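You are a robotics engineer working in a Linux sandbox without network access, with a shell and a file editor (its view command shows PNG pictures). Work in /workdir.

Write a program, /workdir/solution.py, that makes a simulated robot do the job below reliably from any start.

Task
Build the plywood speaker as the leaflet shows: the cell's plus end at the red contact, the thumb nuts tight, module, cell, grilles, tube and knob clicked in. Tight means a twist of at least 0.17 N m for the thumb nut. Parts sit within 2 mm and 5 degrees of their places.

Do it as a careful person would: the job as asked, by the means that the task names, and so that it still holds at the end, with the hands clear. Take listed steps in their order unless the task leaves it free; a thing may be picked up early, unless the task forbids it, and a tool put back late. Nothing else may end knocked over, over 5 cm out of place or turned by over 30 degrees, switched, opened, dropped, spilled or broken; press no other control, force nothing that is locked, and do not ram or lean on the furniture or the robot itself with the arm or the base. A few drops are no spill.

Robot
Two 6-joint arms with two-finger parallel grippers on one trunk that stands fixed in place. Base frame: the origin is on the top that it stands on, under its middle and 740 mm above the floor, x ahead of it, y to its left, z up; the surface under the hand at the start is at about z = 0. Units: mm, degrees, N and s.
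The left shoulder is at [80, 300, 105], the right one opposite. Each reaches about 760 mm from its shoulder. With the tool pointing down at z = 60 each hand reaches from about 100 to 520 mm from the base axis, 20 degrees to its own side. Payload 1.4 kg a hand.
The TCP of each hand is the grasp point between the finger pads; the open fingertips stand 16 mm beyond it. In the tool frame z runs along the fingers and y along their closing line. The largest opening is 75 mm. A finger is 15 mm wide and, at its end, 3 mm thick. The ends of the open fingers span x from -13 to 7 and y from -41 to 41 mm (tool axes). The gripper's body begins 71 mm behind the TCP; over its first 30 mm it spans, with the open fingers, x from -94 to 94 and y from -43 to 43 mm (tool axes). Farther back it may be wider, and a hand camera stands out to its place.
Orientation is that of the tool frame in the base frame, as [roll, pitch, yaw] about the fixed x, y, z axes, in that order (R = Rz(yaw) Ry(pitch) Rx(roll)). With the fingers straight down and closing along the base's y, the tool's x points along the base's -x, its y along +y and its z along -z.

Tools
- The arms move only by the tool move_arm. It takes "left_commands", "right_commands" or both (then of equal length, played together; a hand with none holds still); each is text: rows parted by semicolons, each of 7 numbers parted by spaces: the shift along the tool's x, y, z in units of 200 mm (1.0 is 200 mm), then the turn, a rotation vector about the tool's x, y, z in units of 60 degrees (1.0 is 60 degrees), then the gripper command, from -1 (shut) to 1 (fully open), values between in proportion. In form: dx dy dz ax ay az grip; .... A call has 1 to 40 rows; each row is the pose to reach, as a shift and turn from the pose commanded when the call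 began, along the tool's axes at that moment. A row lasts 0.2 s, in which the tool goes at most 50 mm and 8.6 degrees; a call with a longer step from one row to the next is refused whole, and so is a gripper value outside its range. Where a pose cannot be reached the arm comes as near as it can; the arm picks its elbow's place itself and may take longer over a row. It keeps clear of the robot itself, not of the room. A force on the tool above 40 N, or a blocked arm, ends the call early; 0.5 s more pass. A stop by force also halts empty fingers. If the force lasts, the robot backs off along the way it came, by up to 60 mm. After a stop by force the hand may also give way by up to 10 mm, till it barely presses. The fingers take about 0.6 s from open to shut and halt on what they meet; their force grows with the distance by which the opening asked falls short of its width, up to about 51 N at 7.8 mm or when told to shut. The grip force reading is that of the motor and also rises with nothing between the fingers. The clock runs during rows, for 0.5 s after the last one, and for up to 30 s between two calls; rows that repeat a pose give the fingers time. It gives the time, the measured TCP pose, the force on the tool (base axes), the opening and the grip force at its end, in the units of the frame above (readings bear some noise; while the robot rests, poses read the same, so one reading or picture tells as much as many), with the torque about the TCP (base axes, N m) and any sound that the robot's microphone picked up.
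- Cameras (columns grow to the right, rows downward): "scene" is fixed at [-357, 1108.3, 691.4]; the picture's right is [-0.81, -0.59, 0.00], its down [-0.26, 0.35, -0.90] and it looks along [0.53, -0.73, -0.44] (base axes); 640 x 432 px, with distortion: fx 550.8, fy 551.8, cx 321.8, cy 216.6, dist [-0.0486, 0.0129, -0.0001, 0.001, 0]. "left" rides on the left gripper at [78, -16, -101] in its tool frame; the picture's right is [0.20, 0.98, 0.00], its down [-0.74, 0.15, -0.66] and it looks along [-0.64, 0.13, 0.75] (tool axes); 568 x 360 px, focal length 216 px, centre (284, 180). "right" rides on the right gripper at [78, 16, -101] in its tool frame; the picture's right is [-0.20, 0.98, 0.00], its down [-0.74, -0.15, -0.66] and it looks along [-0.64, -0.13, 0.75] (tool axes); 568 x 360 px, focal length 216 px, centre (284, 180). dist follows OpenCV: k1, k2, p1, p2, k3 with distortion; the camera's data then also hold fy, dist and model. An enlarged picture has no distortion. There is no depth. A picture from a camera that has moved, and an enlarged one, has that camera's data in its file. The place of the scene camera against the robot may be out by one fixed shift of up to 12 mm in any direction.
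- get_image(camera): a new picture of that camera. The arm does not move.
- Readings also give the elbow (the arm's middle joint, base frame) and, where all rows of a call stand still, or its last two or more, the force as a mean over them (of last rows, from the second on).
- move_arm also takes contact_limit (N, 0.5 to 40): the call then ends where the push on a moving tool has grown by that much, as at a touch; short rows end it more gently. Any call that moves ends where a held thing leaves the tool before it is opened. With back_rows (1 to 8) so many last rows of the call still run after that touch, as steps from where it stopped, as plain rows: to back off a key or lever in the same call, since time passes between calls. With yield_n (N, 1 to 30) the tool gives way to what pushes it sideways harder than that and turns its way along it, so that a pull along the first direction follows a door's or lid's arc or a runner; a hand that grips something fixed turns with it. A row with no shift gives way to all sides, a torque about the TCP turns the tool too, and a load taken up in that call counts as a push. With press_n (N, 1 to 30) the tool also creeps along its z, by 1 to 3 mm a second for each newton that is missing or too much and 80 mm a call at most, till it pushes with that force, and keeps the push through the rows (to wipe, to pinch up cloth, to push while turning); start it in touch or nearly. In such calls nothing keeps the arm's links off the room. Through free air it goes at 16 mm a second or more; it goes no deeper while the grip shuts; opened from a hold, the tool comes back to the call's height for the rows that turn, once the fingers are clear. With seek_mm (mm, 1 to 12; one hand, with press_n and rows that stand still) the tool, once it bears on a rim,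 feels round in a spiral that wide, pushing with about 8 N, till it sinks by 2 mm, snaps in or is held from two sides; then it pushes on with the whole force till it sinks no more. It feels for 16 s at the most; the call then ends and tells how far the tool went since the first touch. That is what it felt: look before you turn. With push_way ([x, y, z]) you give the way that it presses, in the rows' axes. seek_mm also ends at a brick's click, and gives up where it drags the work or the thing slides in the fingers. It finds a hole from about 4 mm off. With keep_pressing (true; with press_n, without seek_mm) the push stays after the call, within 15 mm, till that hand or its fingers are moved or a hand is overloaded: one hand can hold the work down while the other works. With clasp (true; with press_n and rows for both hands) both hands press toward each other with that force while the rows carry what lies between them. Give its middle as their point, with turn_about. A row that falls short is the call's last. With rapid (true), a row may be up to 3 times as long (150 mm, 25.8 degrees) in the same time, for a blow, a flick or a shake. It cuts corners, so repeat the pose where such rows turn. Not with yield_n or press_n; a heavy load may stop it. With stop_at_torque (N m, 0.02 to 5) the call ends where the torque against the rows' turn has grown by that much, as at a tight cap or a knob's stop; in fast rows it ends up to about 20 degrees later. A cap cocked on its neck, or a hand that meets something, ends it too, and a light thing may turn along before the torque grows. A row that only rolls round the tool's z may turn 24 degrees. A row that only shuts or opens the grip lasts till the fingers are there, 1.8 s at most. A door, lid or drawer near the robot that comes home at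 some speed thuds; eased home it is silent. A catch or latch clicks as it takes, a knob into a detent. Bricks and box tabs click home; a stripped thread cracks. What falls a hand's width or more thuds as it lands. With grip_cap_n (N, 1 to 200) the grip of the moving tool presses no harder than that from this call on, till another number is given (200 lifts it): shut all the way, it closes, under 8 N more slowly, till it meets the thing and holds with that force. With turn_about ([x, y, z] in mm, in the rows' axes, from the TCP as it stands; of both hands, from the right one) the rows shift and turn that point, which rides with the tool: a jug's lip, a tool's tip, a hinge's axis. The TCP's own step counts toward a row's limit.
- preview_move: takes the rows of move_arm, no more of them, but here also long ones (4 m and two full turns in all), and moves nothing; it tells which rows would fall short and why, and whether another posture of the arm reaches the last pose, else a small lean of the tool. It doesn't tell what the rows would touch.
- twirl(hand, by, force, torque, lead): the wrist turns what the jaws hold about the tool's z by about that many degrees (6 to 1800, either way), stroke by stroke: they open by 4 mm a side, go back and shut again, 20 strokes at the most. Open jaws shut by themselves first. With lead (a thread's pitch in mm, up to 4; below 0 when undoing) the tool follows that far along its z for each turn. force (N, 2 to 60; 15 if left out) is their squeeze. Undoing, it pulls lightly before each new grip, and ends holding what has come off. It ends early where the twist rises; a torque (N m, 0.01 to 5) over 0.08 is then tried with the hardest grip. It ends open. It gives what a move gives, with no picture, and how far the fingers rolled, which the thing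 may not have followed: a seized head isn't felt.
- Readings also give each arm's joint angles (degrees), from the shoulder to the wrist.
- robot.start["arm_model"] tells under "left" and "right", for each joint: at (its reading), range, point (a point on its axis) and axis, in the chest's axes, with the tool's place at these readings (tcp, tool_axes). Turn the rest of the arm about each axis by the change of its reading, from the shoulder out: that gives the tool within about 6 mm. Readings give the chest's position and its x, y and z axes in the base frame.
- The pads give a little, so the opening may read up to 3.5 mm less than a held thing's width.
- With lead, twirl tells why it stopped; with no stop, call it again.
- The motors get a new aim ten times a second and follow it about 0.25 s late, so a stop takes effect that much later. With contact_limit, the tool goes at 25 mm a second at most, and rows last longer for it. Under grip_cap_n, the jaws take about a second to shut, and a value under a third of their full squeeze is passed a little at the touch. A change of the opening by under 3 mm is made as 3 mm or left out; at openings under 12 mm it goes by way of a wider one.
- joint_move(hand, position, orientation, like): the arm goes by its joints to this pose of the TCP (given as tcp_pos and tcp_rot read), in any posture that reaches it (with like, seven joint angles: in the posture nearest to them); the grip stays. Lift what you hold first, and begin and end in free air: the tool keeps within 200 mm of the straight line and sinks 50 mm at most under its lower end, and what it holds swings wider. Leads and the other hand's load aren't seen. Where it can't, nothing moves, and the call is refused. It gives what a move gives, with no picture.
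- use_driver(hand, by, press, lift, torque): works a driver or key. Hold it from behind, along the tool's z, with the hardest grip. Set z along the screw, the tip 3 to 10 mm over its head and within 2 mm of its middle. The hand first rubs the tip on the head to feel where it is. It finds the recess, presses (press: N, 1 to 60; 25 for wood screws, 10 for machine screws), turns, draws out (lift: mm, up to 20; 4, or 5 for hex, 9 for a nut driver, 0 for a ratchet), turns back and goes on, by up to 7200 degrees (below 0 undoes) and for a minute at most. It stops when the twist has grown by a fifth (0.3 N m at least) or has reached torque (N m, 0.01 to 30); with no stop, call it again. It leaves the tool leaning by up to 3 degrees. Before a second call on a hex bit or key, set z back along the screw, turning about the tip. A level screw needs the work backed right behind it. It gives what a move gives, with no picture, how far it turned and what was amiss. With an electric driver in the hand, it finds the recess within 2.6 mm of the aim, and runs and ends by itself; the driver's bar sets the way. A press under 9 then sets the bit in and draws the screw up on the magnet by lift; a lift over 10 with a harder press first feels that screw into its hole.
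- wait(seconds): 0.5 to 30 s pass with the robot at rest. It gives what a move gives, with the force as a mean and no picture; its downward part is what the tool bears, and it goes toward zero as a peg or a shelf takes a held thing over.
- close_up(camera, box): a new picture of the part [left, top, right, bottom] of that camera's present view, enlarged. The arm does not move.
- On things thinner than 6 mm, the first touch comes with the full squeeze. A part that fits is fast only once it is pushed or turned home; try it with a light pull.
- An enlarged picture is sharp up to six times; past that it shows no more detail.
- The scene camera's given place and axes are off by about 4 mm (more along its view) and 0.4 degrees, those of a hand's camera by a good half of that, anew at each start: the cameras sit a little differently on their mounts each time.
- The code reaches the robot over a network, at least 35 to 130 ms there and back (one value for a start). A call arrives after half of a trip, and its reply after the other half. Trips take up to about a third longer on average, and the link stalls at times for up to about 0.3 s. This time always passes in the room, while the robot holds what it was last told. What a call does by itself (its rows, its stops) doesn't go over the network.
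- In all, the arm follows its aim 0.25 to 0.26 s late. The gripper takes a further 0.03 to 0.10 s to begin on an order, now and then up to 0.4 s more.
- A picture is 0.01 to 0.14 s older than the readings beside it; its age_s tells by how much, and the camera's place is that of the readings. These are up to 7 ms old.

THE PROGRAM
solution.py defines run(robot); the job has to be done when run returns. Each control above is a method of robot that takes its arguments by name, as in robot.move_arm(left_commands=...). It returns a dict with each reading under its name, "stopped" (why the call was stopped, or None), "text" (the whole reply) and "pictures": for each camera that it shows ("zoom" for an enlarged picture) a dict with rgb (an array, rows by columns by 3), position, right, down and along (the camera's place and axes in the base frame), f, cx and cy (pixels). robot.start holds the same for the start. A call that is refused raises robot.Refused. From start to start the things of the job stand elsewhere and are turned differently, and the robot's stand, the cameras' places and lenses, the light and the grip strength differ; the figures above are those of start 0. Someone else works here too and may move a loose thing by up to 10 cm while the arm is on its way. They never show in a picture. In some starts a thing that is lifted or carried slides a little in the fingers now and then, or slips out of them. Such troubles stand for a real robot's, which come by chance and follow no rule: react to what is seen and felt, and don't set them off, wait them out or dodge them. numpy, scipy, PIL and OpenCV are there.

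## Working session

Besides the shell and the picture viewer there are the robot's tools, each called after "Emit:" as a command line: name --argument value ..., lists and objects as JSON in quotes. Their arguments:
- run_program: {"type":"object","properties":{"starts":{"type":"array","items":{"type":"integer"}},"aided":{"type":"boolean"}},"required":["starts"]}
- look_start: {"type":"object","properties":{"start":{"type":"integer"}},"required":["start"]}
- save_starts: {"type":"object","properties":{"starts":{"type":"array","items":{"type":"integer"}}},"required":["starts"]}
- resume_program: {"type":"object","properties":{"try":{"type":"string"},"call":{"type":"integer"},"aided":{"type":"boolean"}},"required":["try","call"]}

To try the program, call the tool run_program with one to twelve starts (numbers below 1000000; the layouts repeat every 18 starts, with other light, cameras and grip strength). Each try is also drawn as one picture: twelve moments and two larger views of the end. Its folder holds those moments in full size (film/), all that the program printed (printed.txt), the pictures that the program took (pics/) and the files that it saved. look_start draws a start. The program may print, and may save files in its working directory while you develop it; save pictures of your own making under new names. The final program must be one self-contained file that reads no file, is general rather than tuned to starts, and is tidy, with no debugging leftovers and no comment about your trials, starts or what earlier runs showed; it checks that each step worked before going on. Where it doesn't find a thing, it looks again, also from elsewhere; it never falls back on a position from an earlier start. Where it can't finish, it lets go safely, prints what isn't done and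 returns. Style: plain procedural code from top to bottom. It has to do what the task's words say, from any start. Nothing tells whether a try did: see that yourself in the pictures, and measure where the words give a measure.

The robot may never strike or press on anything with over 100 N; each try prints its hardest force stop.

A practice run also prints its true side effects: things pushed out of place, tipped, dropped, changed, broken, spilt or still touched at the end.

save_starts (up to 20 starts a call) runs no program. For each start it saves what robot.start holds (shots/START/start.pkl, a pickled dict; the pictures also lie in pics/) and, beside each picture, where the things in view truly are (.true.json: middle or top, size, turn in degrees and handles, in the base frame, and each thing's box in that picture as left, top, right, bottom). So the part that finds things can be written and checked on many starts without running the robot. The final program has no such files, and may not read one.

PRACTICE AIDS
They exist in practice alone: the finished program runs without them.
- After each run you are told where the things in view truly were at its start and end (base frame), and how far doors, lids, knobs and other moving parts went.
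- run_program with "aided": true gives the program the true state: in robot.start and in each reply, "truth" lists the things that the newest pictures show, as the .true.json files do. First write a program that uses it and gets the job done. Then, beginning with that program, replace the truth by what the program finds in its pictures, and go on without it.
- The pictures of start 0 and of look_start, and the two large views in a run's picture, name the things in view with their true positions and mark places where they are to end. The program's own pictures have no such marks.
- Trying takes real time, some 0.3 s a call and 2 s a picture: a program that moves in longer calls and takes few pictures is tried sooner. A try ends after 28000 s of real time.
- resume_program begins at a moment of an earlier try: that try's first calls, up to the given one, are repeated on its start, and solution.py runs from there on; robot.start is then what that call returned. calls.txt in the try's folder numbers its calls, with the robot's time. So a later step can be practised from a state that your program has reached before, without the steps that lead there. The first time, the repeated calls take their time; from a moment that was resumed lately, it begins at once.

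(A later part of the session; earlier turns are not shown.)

```bash
cd /workdir && cat src/s70_plan.py src/s75_handle.py
```

```text
# ---------------------------------------------------------------- choosing grips

def grips(points, lead, width, turns=(0,), tilts=(0, -15, 15, -30, 30), frame=np.eye(3)):
    """Tool poses in a thing's frame that have one of the points lead mm beyond the TCP."""
    return [SimpleNamespace(pose=pose(frame, point) @ tool((0, 0, 0), turn, tilt) @ shift(z=-lead), width=width,
                            cost=abs(tilt) / 20 + norm(np.subtract(point, points[0])) / 10 * (len(points) > 2))
            for point in points for turn in turns for tilt in tilts]


GRIPS = {
    "cabinet": grips([(0, -49, -7), (0, 49, -7)], 9, 6, (0, 180), (0, -15, 15)),
    "cell": grips([(0, 0, 0), (0, 0, -20), (0, 0, 20)], 11, 18, (0, 180), (0, -8, 8, -16, 16, -30, 30), ry(-90))
    + grips([(0, 0, 0)], 12, 65, (90, 270), (0,), ry(-90)),
    "module": grips([(0, 0, 8.5)], 12.5, 12.8, (0, 180), (0, -15, 15)),
    "partition": grips([(0, 0, -8)], 10, 4, (90,)),
    "panel": grips([(0, -19.6, -2.5)], 13, 64.8, (0, 180), (0, -12, 12)),
    "nut": grips([(0, 0, -5)], 10, 21.6),
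    "driver": grips([(0, 0, -3)], 13.8, 52, tilts=(0,)) + grips([(0, 0, -3)], 9, 52, tilts=np.r_[-95:-19:15, 20:96:15]),
    "grille": grips([(0, 0, -5)], 12.5, 59, tilts=(0,)) + grips([(0, 0, -5)], 13.8, 59, tilts=(-18, 18)),
    "tube": grips([(0, 0, -3.5)], 13.5, 30),
    "knob": grips([(0, 0, -7)], 11, 22),
}


def alike(kind):
    """The turns about its own z that leave a thing as it was."""
    period = KINDS[kind][1] or (5 if kind == "cell" else 10)
    return np.array([pose(rz(a)) for a in range(0, 360, period)])


def own_gap(hand, q, points):
    """How far the hand stays from where the robot keeps it off the arm's foot, shoulder and upper arm."""
    T = shift(*-shoulder(hand)[:2]) @ forward(hand, q)
    body, camera = apply(T, points[points[:, 0] < 40]), apply(T, [92, -16 * SIDE[hand], -110])
    swing = rz(-SIDE[hand] * q[0])
    upper, to_camera = swing @ ry(q[1])[:, 2], camera - swing @ [20, 0, 105]
    return min((np.abs(body) - [37, 95, 73]).max(1).min(),
               np.maximum(np.hypot(body[:, 0], body[:, 1]) - 60, body[:, 2] - 130).min(),
               max(math.hypot(*camera[:2]) - 69, camera[2] - 144),
               norm(to_camera - upper * np.clip(to_camera @ upper, 0, UPPER_ARM)) - 49)


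def best_pose(arm, solids, poses, gap, lift, shunned=()):
    """The cost and the best of these tool poses, each to be reached from lift mm above it."""
    q = joints_for(arm, poses)
    margin = np.minimum(room(q), room(joints_for(arm, shift(z=lift) @ poses)))
    lean = np.degrees(np.arccos(np.clip(-poses[:, 2, 2], -1, 1)))
    costs = lean / 8 + np.maximum(16 - margin, 0) / 3 + np.abs(q[:, 5]) / 100
    costs += sum(6 * (norm(q - failed, axis=1) < 25) for failed in shunned)
    costs[(margin < 2.5) | (lean > 50)] = np.inf
    order, points, best = np.argsort(costs), hand_points(gap), (np.inf, None)
    line_of_sight = np.linspace([6, 0, 2], arm.mount[:3, 3], 14)
    for batch in np.array_split(order, len(order) // 6 + 1):
        if costs[batch[0]] >= best[0]:
            break
        totals = costs[batch] + np.maximum(6 - clearances(solids, shift(z=6) @ poses[batch], points, 8), 0)
        totals[clearances(solids, poses[batch], points, 8) < -0.5] = np.inf
        totals += np.clip(6 - clearances(solids, poses[batch], line_of_sight, 8, 0), 0, 7)
        own = np.array([own_gap(arm.hand, q[k], points) for k in batch])
        totals += np.where(own < 3, np.inf, np.maximum(15 - own, 0) / 2)
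        if totals.min() < best[0]:
            best = (totals.min(), poses[batch[totals.argmin()]])
    return best


def ways_to_grip(w, thing, places, lift, keys=None):
    """For each hand and grip that suit the thing at one of these poses: the cost and the tool's pose."""
    solids, ways = obstacles(w, [thing]), {}
    poses = (np.array(places)[:, None] @ alike(thing.kind)).reshape(-1, 4, 4)
    for hand, k in keys or itertools.product(SIDE, range(len(GRIPS[thing.kind]))):
        grip = GRIPS[thing.kind][k]
        cost, T = best_pose(w.arms[hand], solids, poses @ grip.pose, grip.width + 4, lift, thing.shunned)
        if cost < np.inf:
            ways[hand, k] = (cost + grip.cost, T)
    return ways


def way_to_put(w, thing, places, lift):
    """The cost, and the pose to give the thing in the hand, for putting it at one of these poses."""
    arm = w.arms[thing.frame]
    poses = (np.array(places)[:, None] @ alike(thing.kind)).reshape(-1, 4, 4) @ inv(thing.pose)
    cost, T = best_pose(arm, obstacles(w), poses, arm.gap + 7, lift, thing.shunned)
    return cost, None if T is None else T @ thing.pose


def free_gap(solids, kind, T):
    """How far a thing at pose T stays from all that stands higher than the mat."""
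    shape = SHAPES[kind]
    points = np.vstack([shape["points"][::2]] + shape["corners"])
    placed = apply(T, points)
    lowest = placed[:, 2].min()
    points = np.vstack([placed, np.c_[placed[:, :2], np.full(len(placed), lowest + 3)]]) - T[:3, 3]
    tall = [solid for solid in solids if solid[1][2] > lowest + 3]
    return clearances(tall, shift(*T[:3, 3])[None], points, 30, 0)[0]


def resting_places(w, thing, near, rest):
    """Free spots on the mat where the thing may be set down between two grips, the nearest first."""
    board, solids = w.marks["board"].pose, obstacles(w, [thing])
    tilt, height = rest
    if thing.kind == "cabinet":
        spots, yaws, least = np.mgrid[-150:-89:20, -80:81:40], range(0, 360, 15), 8
    else:
        spots, yaws, least = np.mgrid[-120:121:30, -315:316:35], range(0, 360, 45) if tilt or KINDS[thing.kind][1] else (0,), 16
    spots = sorted(spots.reshape(2, -1).T, key=lambda spot: norm(apply(board, [*spot, 0])[:2] - near[:2]))
    for x, y in spots:
        for yaw in yaws:
            T = board @ pose(rz(yaw) @ ry(tilt), (x, y, height))
            if free_gap(solids, thing.kind, T) > least:
                yield T


def swayed(kind, T):
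    """Poses near T from which the thing settles to T when it is let go."""
    if kind != "driver":
        return [T]
    return [T] + [T @ pose(rz(a)) @ shift(16, 0, -34) @ pose(ry(tilt)) @ shift(-16, 0, 34)
                  for a in range(0, 360, 30) for tilt in (11, 22)]


def plan_move(w, thing, goals, lift):
    """The hand, grip and tool pose for taking a thing, and the poses of a stop on its way if it needs one."""
    here, rests = pose_of(w, thing), KINDS[thing.kind][2]
    takes = ways_to_grip(w, thing, [here], 12)
    puts = ways_to_grip(w, thing, goals, lift)
    if thing.kind == "nut":
        puts = {key: way for key, way in puts.items() if key[1] == 0}
    if not takes or not puts:
        raise Trouble(f"no grip reaches the {thing.kind} or its place")
    plans = [(takes[key][0] + puts[key][0], key, None) for key in takes if key in puts]
    if min([plan[0] for plan in plans], default=np.inf) > 14:
        for stop in itertools.islice(resting_places(w, thing, (here[:3, 3] + goals[0][:3, 3]) / 2, rests[0]), 150):
            second = min([way[0] + puts[key][0] for key, way in ways_to_grip(w, thing, [stop], 12, puts).items()], default=0)
            if second:
                stops = swayed(thing.kind, stop)
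                plans += [(takes[key][0] + way[0] + second + 10, key, stops)
                          for key, way in ways_to_grip(w, thing, stops, 12, takes).items()]
            if len({id(plan[2]) for plan in plans}) > 12:
                break
    if not plans:
        rest = min(rests, key=lambda rest: abs(rest[0] - angle_between(here[:3, 2], [0, 0, 1])))
        for stop in itertools.islice(resting_places(w, thing, np.array([280, np.clip(here[1, 3], -200, 200)]), rest), 32):
            choice = len(ways_to_grip(w, thing, [stop], 12))
            plans += [(takes[key][0] + way[0] - choice, key, [stop])
                      for key, way in ways_to_grip(w, thing, [stop], 12, takes).items()]
    if not plans:
        raise Trouble(f"no way to take the {thing.kind} to its place")
    cost, key, stops = min(plans, key=lambda plan: plan[0])
    return SimpleNamespace(hand=key[0], grip=GRIPS[thing.kind][key[1]], tool=takes[key][1], stops=stops, cost=cost)
# ---------------------------------------------------------------- taking things and setting them down

def corners_of(thing, T):
    return apply(T, np.vstack(SHAPES[thing.kind]["corners"]))


def look(w, hand):
    """Learn from a wide picture where the hand is against the landmarks. Returns those that it confirms."""
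    pic = take_picture(w, hand)
    names = [name for name in LANDMARKS[::-1] if name in w.marks and w.marks[name].frame == "base"]
    return [name for name in names if track(w, pic, name)]


def at_ease(w, thing, T):
    """Pose T with the tilt of the nearest way in which such a thing rests, and its height if it is near that."""
    slope = angle_between(T[:3, 2], [0, 0, 1])
    tilt, height = min(KINDS[thing.kind][2], key=lambda rest: abs(rest[0] - slope))
    middle = bounds(SHAPES[thing.kind])[0]
    R = turn_onto(T[:3, 2], (rz(heading(T[:3, 2])) @ ry(tilt))[:, 2]) @ T[:3, :3]
    T = pose(R, apply(T, middle) - R @ middle)
    drop = T[2, 3] - height - ground_height(w, T[None, :2, 3])[0]
    return shift(z=-drop) @ T if abs(drop) < 2.5 and tilt == 0 and thing.kind != "module" else T


def sight(w, hand, thing, doubt):
    """Measure a thing that lies within about doubt mm of where it is expected."""
    seen = look(w, hand)
    if thing.kind in LANDMARKS:
        return thing.kind in seen
    T = pose_of(w, thing)
    pic = zoom_on(w, hand, corners_of(thing, T), 6 + 2 * doubt)
    if pic is None:
        return False
    free = fit_thing(w, pic, thing, T, spread_for(T, [doubt, doubt, 2, 4, 4, 1.5 * doubt]))
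    T = at_ease(w, thing, free["pose"])
    level = fit_thing(w, pic, thing, T, spread_for(T, [2, 2, 0.7 if thing.frame == "board" else 2, 0.5, 0.5, 2]))
    found = level if level["share"] > free["share"] - 0.1 and level["strain"] < 5 else free
    if merit_of(dict(found, strain=free["strain"])) < 0.33:
        return False
    set_pose(w, thing, found["pose"], thing.frame)
    return True


def measure_held(w, hand, pic=None):
    """See how the thing sits in the fingers: as it was taken, or else slid."""
    arm, thing = w.arms[hand], w.arms[hand].held
    if abs(arm.gap - thing.width) > 4.5:
        raise Trouble(f"the {thing.kind} has left the fingers")
    pic = pic or zoom_on(w, hand, corners_of(thing, pose_of(w, thing)), 10)
    T, fits = true_tool(arm), []
    for sigmas in ([1, 0.5, 0.5, 0.5, 0.8, 0.8], [4, 0.7, 3, 1.5, 7, 3]):
        fits.append(fit_thing(w, pic, thing, T @ thing.anchor, spread_for(thing.anchor, sigmas)))
        if fits[0]["share"] > 0.72 and fits[0]["strain"] < 4:
            break
    found = fits[-1] if fits[-1]["share"] > fits[0]["share"] + 0.08 or fits[0]["strain"] > 5 else fits[0]
    if found["share"] < 0.4:
        raise Trouble(f"the {thing.kind} is not seen in the fingers")
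    thing.pose = inv(T) @ found["pose"]
    if found is not fits[0]:
        thing.anchor = thing.pose


def widest_opening(w, thing, T, width):
    """The widest useful opening at which the fingers still stay clear of what stands beside the thing."""
    solids = obstacles(w, [thing])
    gaps = [min(width + more, 75) for more in (18, 13, 9, 6)]
    free = [clearances(solids, T[None], hand_points(gap), 2.5, 0.01)[0] for gap in gaps]
    return gaps[int(np.argmax(np.array(free) > max(free) - 0.3))]


def share_in_view(w, arm, thing, T):
    """How much of what the camera could show of a thing it would show with the tool at pose T."""
    pic = {"camera": T @ camera_mount(arm), "f": 216, "cx": 284, "cy": 180, "rgb": np.empty((360, 568)),
           "fingers": (fingers_shape(75), inv(camera_mount(arm)), 0.8)}
    shape, seen = SHAPES[thing.kind], inv(pic["camera"]) @ pose_of(w, thing)
    shown = visible_edges(pic, shape, seen, blockers(w, pic, shape, seen, thing)[1:])[0]
    return len(shown) / max(len(visible_edges(dict(pic, f=20), shape, seen)[0]), 1)


def vantage(w, arm, thing, q):
    """Joint angles near q from which the camera sees the thing past what stands beside it."""
    T, solids, choices = true_tool(arm, q), obstacles(w), []
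    for x, y, z in ((0, 0, 0), (-25, 0, 10), (-50, 0, 25), (0, 40, 25), (0, -40, 25), (-30, 40, 45), (-30, -40, 45)):
        U = shift(z=z) @ T @ shift(x, y)
        if not choices or room(joints_for(arm, U)) > 2 and clearances(solids, U[None], hand_points(75))[0] > 6:
            choices.append((min(share_in_view(w, arm, thing, U), 0.8) - 0.01 * len(choices), joints_for(arm, U)))
    return q if thing.kind in LANDMARKS else max(choices, key=lambda choice: choice[0])[1]


def take(w, thing, plan):
    """Look at the thing from above, grip it as planned and lift it. False: it lies elsewhere than planned."""
    hand, arm = plan.hand, w.arms[plan.hand]
    park(w, OTHER[hand])
    planned = pose_of(w, thing)
    relation = inv(planned) @ plan.tool
    height = corners_of(thing, planned)[:, 2].max() - apply(plan.tool, [0, 0, 16])[2]
    arm.grip = widest_opening(w, thing, plan.tool, plan.grip.width) / 37.5 - 1
    above = raised(arm, joints_for(arm, plan.tool), height + 18)
    travel(w, hand, vantage(w, arm, thing, above))
    for lift, doubt, tolerance in ((min(height + 3, 16), 5, 1.5), (0, 1.5, 0.8)):
        in_view = lift or thing.kind in LANDMARKS or share_in_view(w, arm, thing, true_tool(arm)) > 0.6
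        if in_view and not sight(w, hand, thing, doubt):
            raise Gone(thing)
        T = pose_of(w, thing) @ relation
        if norm(to_vector(inv(plan.tool) @ T)) > 18:
            return False
        if lift and norm(true_tool(arm)[:2, 3] - T[:2, 3]) > 20:
            travel(w, hand, raised(arm, joints_for(arm, T), height + 18))
        straight(w, hand, shift(z=lift) @ T)
        arrived = settle(w, hand, shift(z=lift) @ T, tolerance)
    if not arrived and norm(to_vector(inv(T) @ true_tool(arm))[:3] * [0.6, 0.6, 1]) > 2.5:
        thing.shunned.append(arm.q)
        raise Trouble(f"the fingers do not get to the {thing.kind}")
    held = inv(true_tool(arm)) @ pose_of(w, thing)
    open_to(w, hand, 0)
    if abs(arm.gap - plan.grip.width + 1) > 3.5:
        thing.shunned.append(arm.q)
        raise Trouble(f"the fingers missed the {thing.kind}")
    arm.held, thing.frame, thing.width = thing, hand, arm.gap
    thing.pose = thing.anchor = centred(held, inv(relation))
    if thing.kind in LANDMARKS:
        loosen(w, thing.kind, [3, 3, 1.5, 1, 1, 1.5], forget=True)
    rise(w, hand, 24)
    measure_held(w, hand)
    return True


def centred(before, planned):
    """How a thing sits once the pads have shut on it: they leave it only its shift and turn in their plane."""
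    move = to_vector(before @ inv(planned) @ shift(z=10))
    return from_vector(move * [1, 0, 1, 0, 1, 0]) @ shift(z=-10) @ planned


def pressing(arm, force):
    """What the joints' aims must lead by for the tool to push straight down with this force."""
    return jacobian(arm.hand, arm.q)[2] * -force / STIFFNESS


def dip(w, hand, distance):
    """Lower the tool a few mm by the shoulder alone, so that the wrist's friction keeps its aim."""
    arm = w.arms[hand]
    step = np.eye(6)[1] * (distance / -jacobian(hand, arm.q)[2, 1] + arm.drag[:, 1].mean())
    return send(w, hand, [at_rest(arm, arm.q) + step * part for part in (0.5, 0.75, 1, 1)])


def relax(w, hand):
    """Take all push off the tool."""
    arm = w.arms[hand]
    send(w, hand, [at_rest(arm, arm.q)] * 2)


def let_go(w, hand, frame):
    """Open the fingers a little and rise off the thing, which now belongs to the given frame."""
    arm, thing = w.arms[hand], w.arms[hand].held
    relax(w, hand)
    set_pose(w, thing, pose_of(w, thing), frame)
    arm.held = None
    open_to(w, hand, max(widest_opening(w, thing, true_tool(arm), thing.width + 1), 13))
    rise(w, hand, corners_of(thing, pose_of(w, thing))[:, 2].max() - apply(true_tool(arm), [0, 0, 16])[2] + 14)


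def set_down(w, thing, stops):
    """Put the held thing on the mat at one of these poses."""
    hand, arm = thing.frame, w.arms[thing.frame]
    _, T = way_to_put(w, thing, stops, 10)
    if T is None:
        raise Trouble(f"the {thing.kind} cannot be set down as it is held")
    on_board = inv(w.marks["board"].pose) @ T
    travel(w, hand, raised(arm, joints_for(arm, T @ inv(thing.pose)), 18))
    look(w, hand)
    measure_held(w, hand)
    goal = shift(z=2) @ w.marks["board"].pose @ on_board @ inv(thing.pose)
    straight(w, hand, goal)
    settle(w, hand, goal, 2.0)
    dip(w, hand, 5)
    let_go(w, hand, "base" if thing.kind in LANDMARKS else "board")
    if thing.kind not in LANDMARKS:
        T = pose_of(w, thing)
        set_pose(w, thing, pose(turn_onto(T[:3, 2], stops[0][:3, 2] * [1, 1, 1]) @ T[:3, :3], [*T[:2, 3], stops[0][2, 3]]), "board")
    sight(w, hand, thing, 5)


def cabinet_place(w):
    """Where both hands can work on the cabinet: along the board's near edge, near the robot's middle."""
    cabinet, board = w.marks["cabinet"], w.marks["board"].pose
    solids = obstacles(w, [cabinet])
    places = [board @ pose(rz(-90), (-100, y, 60)) for y in range(-60, 61, 5)]
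    return min(places, key=lambda T: abs(T[1, 3] - 10) + 30 * max(12 - free_gap(solids, "cabinet", T), 0))


def place_cabinet(w):
    cabinet = w.marks["cabinet"]
    for _ in range(4):
        goal = cabinet_place(w)
        off = to_vector(inv(goal) @ cabinet.pose)
        if abs(off[0]) < 20 and -6 < off[1] < 12 and norm(off[3:5]) < 1.5 and abs(off[5]) < 4:
            return
        plan = plan_move(w, cabinet, [goal], 15)
        if take(w, cabinet, plan):
            set_down(w, cabinet, plan.stops or [goal])
```

```bash
cd /workdir && cat src/s80_fit_in.py src/s85_nuts.py dev/harness.py solution.py; cat dev/lg.sh
```

```text
# ---------------------------------------------------------------- fitting a part into the cabinet

def job(kind, seat, entry, proud, foot, levers, tolerance=0.45):
    """A part's seat in the cabinet's frame, the heights over it at which the part first meets anything and at
    which it rests till it is pressed, the point that leads the way, and how turns weigh against shifts."""
    return SimpleNamespace(kind=kind, seat=seat, entry=entry, proud=proud, foot=np.array(foot, float), levers=levers,
                           tolerance=tolerance, clear=4.5 if kind == "panel" else 2.5)


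JOBS = [job("cell", pose(ry(90), (0, 22, -35)), 16, 3, (0, 0, 0), (0.1, 0.4, 0.3), 0.5),
        job("module", shift(0, -24, -20.4), 5, 2, (0, -10, 0), (0.2, 0.3, 0.35), 0.4)]
JOBS += [job("partition", shift(x, 0, 0), 45.7, 0, (0, 0, -46), (0.6, 0.3, 0.5), 0.35) for x in (44, -44)]
JOBS += [job("panel", shift(0, 0, 5), 15, 0, (0, 0, -5), (0.5, 0.8, 2.0), 0.6)]
JOBS += [job("nut", shift(123 * a, 40 * b, 20), 10, 4.5, (0, 0, -15), (0.3, 0.3, 0.02)) for a, b in CORNERS]
JOBS += [job("driver", shift(x, 0, 11), 28, 0, (0, 0, -20), (0.4, 0.4, 0.02), 0.8) for x in (84, -84)]
JOBS += [job("grille", shift(x, 0, 15), 6, 2, (0, 0, -10), (0.5, 0.5, 0.02)) for x in (84, -84)]
JOBS += [job("knob", shift(0, -24, 23), 12, 2, (0, 0, -16), (0.3, 0.3, 0.02)),
         job("tube", shift(0, 22, 12), 23, 2, (0, 0, -30), (0.3, 0.3, 0.02))]


def misfit(w, thing, seat, foot):
    """How far the thing's leading point is from where it is in the seat, in the cabinet's axes."""
    return apply(inv(w.marks["cabinet"].pose) @ pose_of(w, thing), foot) - apply(seat, foot)


def watch(w, thing, seat):
    """See the cabinet and the held thing together."""
    hand, cabinet = thing.frame, w.marks["cabinet"]
    seen = "cabinet" in look(w, hand)
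    points = np.vstack([corners_of(thing, pose_of(w, thing)), corners_of(thing, cabinet.pose @ seat)])
    pic = zoom_on(w, hand, points, 14, 3.5)
    if not (track(w, pic, "cabinet") or seen or thing.kind == "panel"):
        raise Trouble("the cabinet is not where it was")
    measure_held(w, hand, pic)


def tool_for(w, thing, seat, height):
    """The tool's pose when the held thing is so high over its seat."""
    return w.marks["cabinet"].pose @ shift(z=height) @ seat @ inv(thing.pose)


def approach(w, thing, task, seat):
    """Bring the held thing over its seat; the panel, which hides the cabinet, comes in from the side."""
    hand, arm = thing.frame, w.arms[thing.frame]
    if thing.kind != "panel":
        travel(w, hand, raised(arm, joints_for(arm, tool_for(w, thing, seat, task.entry + 4)), 8))
        watch(w, thing, seat)
        return
    travel(w, hand, joints_for(arm, tool_for(w, thing, shift(y=55) @ seat, 34)))
    for aside, height in ((55, 32), (26, 28)):
        straight(w, hand, tool_for(w, thing, shift(y=aside) @ seat, height))
        if "cabinet" not in look(w, hand):
            raise Trouble("the cabinet is not where it was")
        watch(w, thing, seat)
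    straight(w, hand, tool_for(w, thing, seat, 25))


def line_up(w, thing, task, seat):
    """Hold the thing where a short swing of the shoulder takes it into its opening, correcting by sight."""
    hand, arm = thing.frame, w.arms[thing.frame]
    swing = np.eye(6)[1] * task.clear / jacobian(hand, arm.q)[2, 1]
    foot = apply(thing.pose, task.foot)
    for n in range(5):
        goal = true_tool(arm, joints_for(arm, tool_for(w, thing, seat, task.entry)) + swing)
        if n and norm((apply(goal, foot) - apply(true_tool(arm), foot)) * [1, 1, 0.4]) < task.tolerance:
            return
        settle(w, hand, goal, task.tolerance, foot, task.levers)
        watch(w, thing, seat)


def led_by(arm, step):
    """A step of the joints with the lead that their friction asks for."""
    return step + np.clip(step / 0.3, -1, 1) * arm.drag.mean(0)


def sink(w, hand, T, force):
    """Lead the tool down to pose T, and lean on it with this force."""
    arm = w.arms[hand]
    step = joints_for(arm, T) - arm.q
    lead = led_by(arm, step) - step + pressing(arm, force)
    parts = np.linspace(0, 1, int(norm(T[:3, 3] - true_tool(arm)[:3, 3]) / 4) + 3)[1:]
    send(w, hand, [at_rest(arm, arm.q) + step * part + lead * min(2 * part, 1) for part in [*parts, 1]])


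def shake(w, hand, size, force):
    """Bearing down lightly, move the tool a little to and fro, so that the thing finds its opening."""
    arm, aims = w.arms[hand], []
    middle, J = at_rest(arm, arm.q) + pressing(arm, force), jacobian(hand, arm.q)
    for way in ([1, 0, 0, 0, 0, 0], [0, 1, 0, 0, 0, 0], [0.7, 0.7, 0, 0, 0, 0.4], [0.7, -0.7, 0, 0, 0, -0.4]):
        step = led_by(arm, np.linalg.solve(J, np.multiply(way, size)))
        aims += [middle + step * part for part in (0.8, 1, -0.8, -1)]
    send(w, hand, aims + [middle] * 2)


def push(w, hand, force):
    """Press straight down, the force rising smoothly."""
    arm = w.arms[hand]
    start, end = arm.aim, at_rest(arm, arm.q) + pressing(arm, force)
    send(w, hand, [start + (end - start) * part for part in (0.25, 0.5, 0.75, 1, 1)])


def lower_in(w, thing, task, seat):
    """Lead the lined-up thing down till it bears on its seat, shaking it where it catches."""
    hand, shakes = thing.frame, 0
    dip(w, hand, task.clear + 2.5)
    for _ in range(14):
        height = misfit(w, thing, seat, task.foot)[2]
        if height < task.proud + 0.5:
            break
        step = min(height + 1, 4 if height > task.entry - 7 else 14)
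        sink(w, hand, tool_for(w, thing, seat, height - step), 1.5)
        reached = misfit(w, thing, seat, task.foot)[2]
        if reached > max(height - 0.5 * step, task.proud + 0.5):
            if shakes == 3:
                break
            shakes += 1
            shake(w, hand, 0.2 + 0.5 * shakes, 3)
    relax(w, hand)
    watch(w, thing, seat)
    return misfit(w, thing, seat, task.foot)[2] < task.proud + 1.5


def close_cabinet(w):
    """With its panel on, the cabinet is known by another shape, and what lies inside is out of sight."""
    del w.marks["panel"]
    w.marks["cabinet"].kind = "speaker"
    w.things = [thing for thing in w.things if not thing.done]
# ---------------------------------------------------------------- screwing the nuts down

PITCH, TIGHT = 0.8, 0.17


def turned(axis, T, angle):
    """Tool pose T turned clockwise, as seen from above, about the z axis of a pose."""
    return axis @ pose(rz(-angle)) @ inv(axis) @ T


def free_turn(arm, axis, T, way):
    """How far the tool can turn from pose T about the axis, clockwise (1) or back (-1)."""
    angle, points = 0, hand_points(40)
    while angle < 220:
        q = joints_for(arm, turned(axis, T, way * (angle + 5)))
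        if room(q) < 8 or abs(q[5]) > 100 or own_gap(arm.hand, q, points) < 8:
            break
        angle += 5
    return angle


def sweep(w, hand, axis, T, angle, pace, drop=0.0, force=0.0, **options):
    """Turn the tool from pose T about the axis, following a thread down by drop and bearing on it."""
    arm = w.arms[hand]
    path = [joints_for(arm, shift(z=-drop * part) @ turned(axis, T, angle * part)) for part in eased(int(abs(angle) / pace) + 3)]
    return follow(w, hand, path, pressing(arm, force), **options)


def nut_axis(w, nut):
    return pose(w.marks["cabinet"].pose[:3, :3], pose_of(w, nut)[:3, 3])


def regrip(w, hand, nut):
    """Open the fingers, turn them back as far as they go, and grip the nut again where it is seen."""
    arm = w.arms[hand]
    open_to(w, hand, 38)
    if not arm.sure:
        resync(w, hand)
    axis, T = nut_axis(w, nut), true_tool(arm)
    sweep(w, hand, axis, T, -free_turn(arm, axis, T, -1), 7.5)
    loosen(w, "cabinet", [1.5, 1.5, 0, 0, 0, 0.8])
    if not sight(w, hand, nut, 1.5) and not sight(w, hand, nut, 5):
        raise Gone(nut)
    T = tool(pose_of(w, nut)[:3, 3] + [0, 0, 5], heading(-true_tool(arm)[:3, 0]))
    settle(w, hand, T, 0.7, (0, 0, 10), (0.3, 0.3, 0.02))
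    open_to(w, hand, 0)
    if abs(arm.gap - 20.7) > 2.5:
        raise Trouble("the fingers missed the nut")


def twist_on(w, hand):
    """The clockwise twist that the hand holds (N m): the lower of the reading and of what the wrist's lag shows."""
    arm = w.arms[hand]
    lag = SIDE[hand] * (arm.q - arm.aim)[5] - DRAG[0, 5]
    return min(w.reading[hand + "_moment"][2], math.degrees(lag * STIFFNESS[5]) / 1000)


def tighten(w, hand, nut):
    """Turn the gripped nut on in small steps, till it holds twice the twist asked. Returns the twist reached."""
    arm, cabinet = w.arms[hand], w.marks["cabinet"]
    axis, T, before = nut_axis(w, nut), true_tool(arm), heading(cabinet.pose[:3, 0])
    twists = [0.0]
    for angle in range(6, min(free_turn(arm, axis, T, 1), 130), 6):
        step = joints_for(arm, turned(axis, T, angle)) - arm.q
        send(w, hand, [at_rest(arm, arm.q) + led_by(arm, step) + pressing(arm, 3)] * 5)
        twists.append(twist_on(w, hand))
        if min(twists[-2:]) > 2 * TIGHT or angle > 40 and max(twists) < 0.1:
            break
        if twists[-1] > 1.3 * TIGHT:
            loosen(w, "cabinet", [1, 1, 0, 0, 0, 1.5])
            look(w, hand)
            if abs(wrap(heading(cabinet.pose[:3, 0]) - before)) > 3:
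                break
    relax(w, hand)
    return np.mean(sorted(twists)[-2:])


def screw_down(w, hand, nut, seat):
    """Turn the nut, which sits on its stud between the fingers, down and tight."""
    arm = w.arms[hand]
    for _ in range(22):
        axis, T = nut_axis(w, nut), true_tool(arm)
        angle = free_turn(arm, axis, T, 1)
        stiff = sweep(w, hand, axis, T, angle, 7.5, angle * PITCH / 360, 2, stop_at_torque=0.15)
        regrip(w, hand, nut)
        if stiff and tighten(w, hand, nut) > 1.4 * TIGHT:
            if misfit(w, nut, seat, (0, 0, 0))[2] > 1.8:
                raise Trouble("the nut jams before it is down")
            return
    raise Trouble("the nut does not get tight")
# dev wrapper: logging, annotated pictures, checkpoints
import sys,os,traceback; sys.path.insert(0,'/workdir/dev')
os.environ['OMP_NUM_THREADS']='1'; os.environ['OPENBLAS_NUM_THREADS']='1'
import lib
from lib import *
LOG=open('log.txt','a',buffering=1); N=dict(call=0,pic=0,depth=0)
def log(*a): print('[%d]'%N['call']+' '*N['depth'],*a,file=LOG)
def f(v,n=1): return '('+' '.join(('%.'+str(n)+'f')%x for x in np.ravel(v))+')'
class Spy:
    def __init__(s,r): s.r=r; s.start=r.start; s.Refused=r.Refused
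    def __getattr__(s,k):
        fn=getattr(s.r,k)
        def g(**kw):
            out=fn(**kw); N['call']+=1; t=out.get('text','')
            snd=[l for l in t.split('\n') if any(x in l.lower() for x in('click','thud','crack','sound','heard','short','could not','reach'))]
            if out.get('stopped') or snd or k in('twirl',): log('   !',k,out.get('stopped'),snd, t if k=='twirl' and N.get('verbose') else '')
            return out
        return g
def spy(name,after):
    fn=getattr(lib,name)
    def g(*a,**kw):
        N['depth']+=1
        try: r=fn(*a,**kw)
        finally: N['depth']-=1
        after(r,*a,**kw); return r
    setattr(lib,name,g)
def keep(pic,items,tag):
    N['pic']+=1; os.makedirs('dbg',exist_ok=True); cv2.imwrite('dbg/%03d_%s.jpg'%(N['pic'],tag),draw(pic,items),[1,88]); return N['pic']
def fit_log(r,w,pic,thing,T,spread):
    if not w.surveyed or N.get('quiet'): return
    n=keep(pic,[(SHAPES[thing.kind],r['T'],blockers(w,pic,SHAPES[thing.kind],r['T'],thing))],thing.kind)
    pickle.dump(dict(pic={k:v for k,v in pic.items() if k not in('tones','distances','colours')},T=r['T'],guess=inv(pic['camera'])@T,kind=thing.kind,blockers=[(b[0],b[1],b[2]) for b in blockers(w,pic,SHAPES[thing.kind],r['T'],thing)]),open('dbg/%03d.pkl'%n,'wb')) if N.get('pkl') else 0
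    if not N.get('nofit'): log('fit#%d'%n,thing.kind,'z%.1f'%(pic['f']/216),'e%.2f c%.2f n%d s%.1f'%(r['share'],r['colour'],r['count'],r['strain']),'d',f(r['pose'][:3,3]-T[:3,3]),f(T[:3,:3]@to_vector(inv(T)@r['pose'])[3:]))
spy('fit_thing',fit_log)
_find=lib.find_in
def quiet_find(*a):
    N['quiet']=1; r=_find(*a); N['quiet']=0; return r
lib.find_in=quiet_find
def tl(w,h): T=true_tool(w.arms[h]); return f(T[:3,3])
spy('settle',lambda r,w,h,T,tol,*a:log('settle',r,'tol',tol,f(true_tool(w.arms[h])[:3,3]-T[:3,3]),f(T[:3,:3]@to_vector(inv(T)@true_tool(w.arms[h]))[3:])))
spy('travel',lambda r,w,h,q:log('travel',h,tl(w,h),'q',f(w.arms[h].q,0),'miss',f(w.arms[h].q-q)) if w.surveyed else 0)
spy('open_to',lambda r,w,h,g,**k:log('open_to %.0f gap %.1f force %.0f'%(g,w.arms[h].gap,w.reading[h+'_finger_force'])))
spy('dip',lambda r,w,h,d:log('dip',d,tl(w,h),f(w.reading[h+'_ft_force'])))
spy('plan_move',lambda p,w,t,g,l:log('PLAN',t.kind,f(pose_of(w,t)[:3,3],0),p.hand,'cost %.1f'%p.cost,'lean %.0f'%angle_between(p.tool[:3,2],[0,0,-1]),'stop',None if p.stops is None else f(p.stops[0][:3,3],0),'t=%.0f'%w.reading['t']))
spy('measure_held',lambda r,w,h,pic=None:log('held',f(w.arms[h].held.pose[:3,3]),'z',f(w.arms[h].held.pose[:3,2],3),'gap %.1f'%w.arms[h].gap))
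def things(w):
    for t in w.things: T=pose_of(w,t); log(t.kind,f(T[:3,3]),'yaw %.1f tilt %.1f merit %.1f'%(heading(T[:3,0]),angle_between(T[:3,2],[0,0,1]),t.merit))
def save(w,tag):
    r=w.robot; w.robot=None; pickle.dump((w,N),open(f'state_{tag}.pkl','wb')); w.robot=r; log('SAVED',tag,'call',N['call'],'t',w.reading['t'])
def load(robot,path):
    w,n=pickle.load(open(path,'rb')); w.robot=Spy(robot); N['call']=n['call']; return w

def rel(w,thing,seat):
    T=inv(w.marks['cabinet'].pose)@pose_of(w,thing); return f(T[:3,3]-seat[:3,3],2)+f(seat[:3,:3]@to_vector(inv(seat)@T)[3:])
def snap(w,hand,pts,tag,margin=14):
    p=zoom_on(w,hand,pts,margin); N['pic']+=1; cv2.imwrite('dbg/%03d_%s.jpg'%(N['pic'],tag),draw(p,[]),[1,90]); log('snap',N['pic'],tag)
for nm in ('sink','push','shake'):
    if hasattr(lib,nm): spy(nm,lambda r,w,h,*a,nm=nm:log(nm,f([x for x in a if np.ndim(x)==0]),tl(w,h),'F',f(w.reading[h+'_ft_force']),'clicks',w.clicks))
spy('watch',lambda r,w,t,seat,*a:log('watch',rel(w,t,seat)))
spy('lower_in',lambda r,*a:log('lower_in',r))
def fetch(w,task):
    cab=w.marks['cabinet']
    for _ in range(4):
        th=[t for t in w.things if t.kind==task.kind and not t.done]; goal=cab.pose@task.seat
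        th=min(th,key=lambda t:norm(pose_of(w,t)[:3,3]-goal[:3,3]))
        plan=lib.plan_move(w,th,[goal],task.entry+4)
        if not lib.take(w,th,plan): continue
        if plan.stops: lib.set_down(w,th,plan.stops); continue
        _,T=way_to_put(w,th,[cab.pose@task.seat],task.entry+4); seat=inv(cab.pose)@T; h=th.frame
        lib.approach(w,th,task,seat); return th,seat
def put(w,task,forces=(6,12,18,24,30,38,46)):
    th,seat=fetch(w,task); h=th.frame
    lib.line_up(w,th,task,seat); ok=lib.lower_in(w,th,task,seat); c=w.clicks
    if not ok: snap(w,h,corners_of(th,pose_of(w,th)),'stuck'); save(w,'stuck'); raise SystemExit
    for F in forces:
        lib.push(w,h,F)
        if w.clicks>c: break
    lib.relax(w,h); lib.watch(w,th,seat)
    lib.let_go(w,h,'cabinet'); lib.sight(w,h,th,2); log('FINAL',th.kind,rel(w,th,seat)); th.done=True; return th,seat

spy('twist_on',lambda r,w,h:N.setdefault('tw',[]).append('%.2f/%.2f'%(r,w.reading[h+'_moment'][2])))
spy('tighten',lambda r,w,h,n:log('tighten %.2f'%r,' '.join(N.pop('tw',[])),'cab',f(w.marks['cabinet'].pose[:3,3]),'%.1f'%heading(w.marks['cabinet'].pose[:3,0])))
spy('regrip',lambda r,w,h,n:log('regrip nut',f(n.pose[:3,3]),'q6 %.0f'%w.arms[h].q[5],'t %.0f'%w.reading['t']))
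def putnut(w,task):
    th,seat=fetch(w,task); h=th.frame
    lib.line_up(w,th,task,seat); ok=lib.lower_in(w,th,task,seat)
    if not ok: snap(w,h,corners_of(th,pose_of(w,th)),'stuck'); save(w,'stuck'); raise SystemExit
    set_pose(w,th,pose_of(w,th),'cabinet'); w.arms[h].held=None
    lib.screw_down(w,h,th,seat); lib.open_to(w,h,38); lib.rise(w,h,30); th.done=True
import sys; sys.path.insert(0,'/workdir/dev')
from harness import *
def run(robot):
    w=load(robot,'/workdir/runs/022_start0/state_panel.pkl')
    close_cabinet(w)
    for k in range(5,9): putnut(w,JOBS[k]); save(w,'n%d'%k)
#!/bin/bash
# lg.sh RUNPREFIX FROMPATTERN [all|fit]
d=$(ls -d /workdir/runs/$1* | tail -1)
F='fit#|\] *held'; [ "$3" = fit ] && F='fit#[0-9]* (board|panel|cabinet|speaker)'; [ "$3" = all ] && F='xxxx'
awk -v p="$2" '$0~p{f=1} f' $d/log.txt | grep -Ev "$F" | cut -c1-150
```

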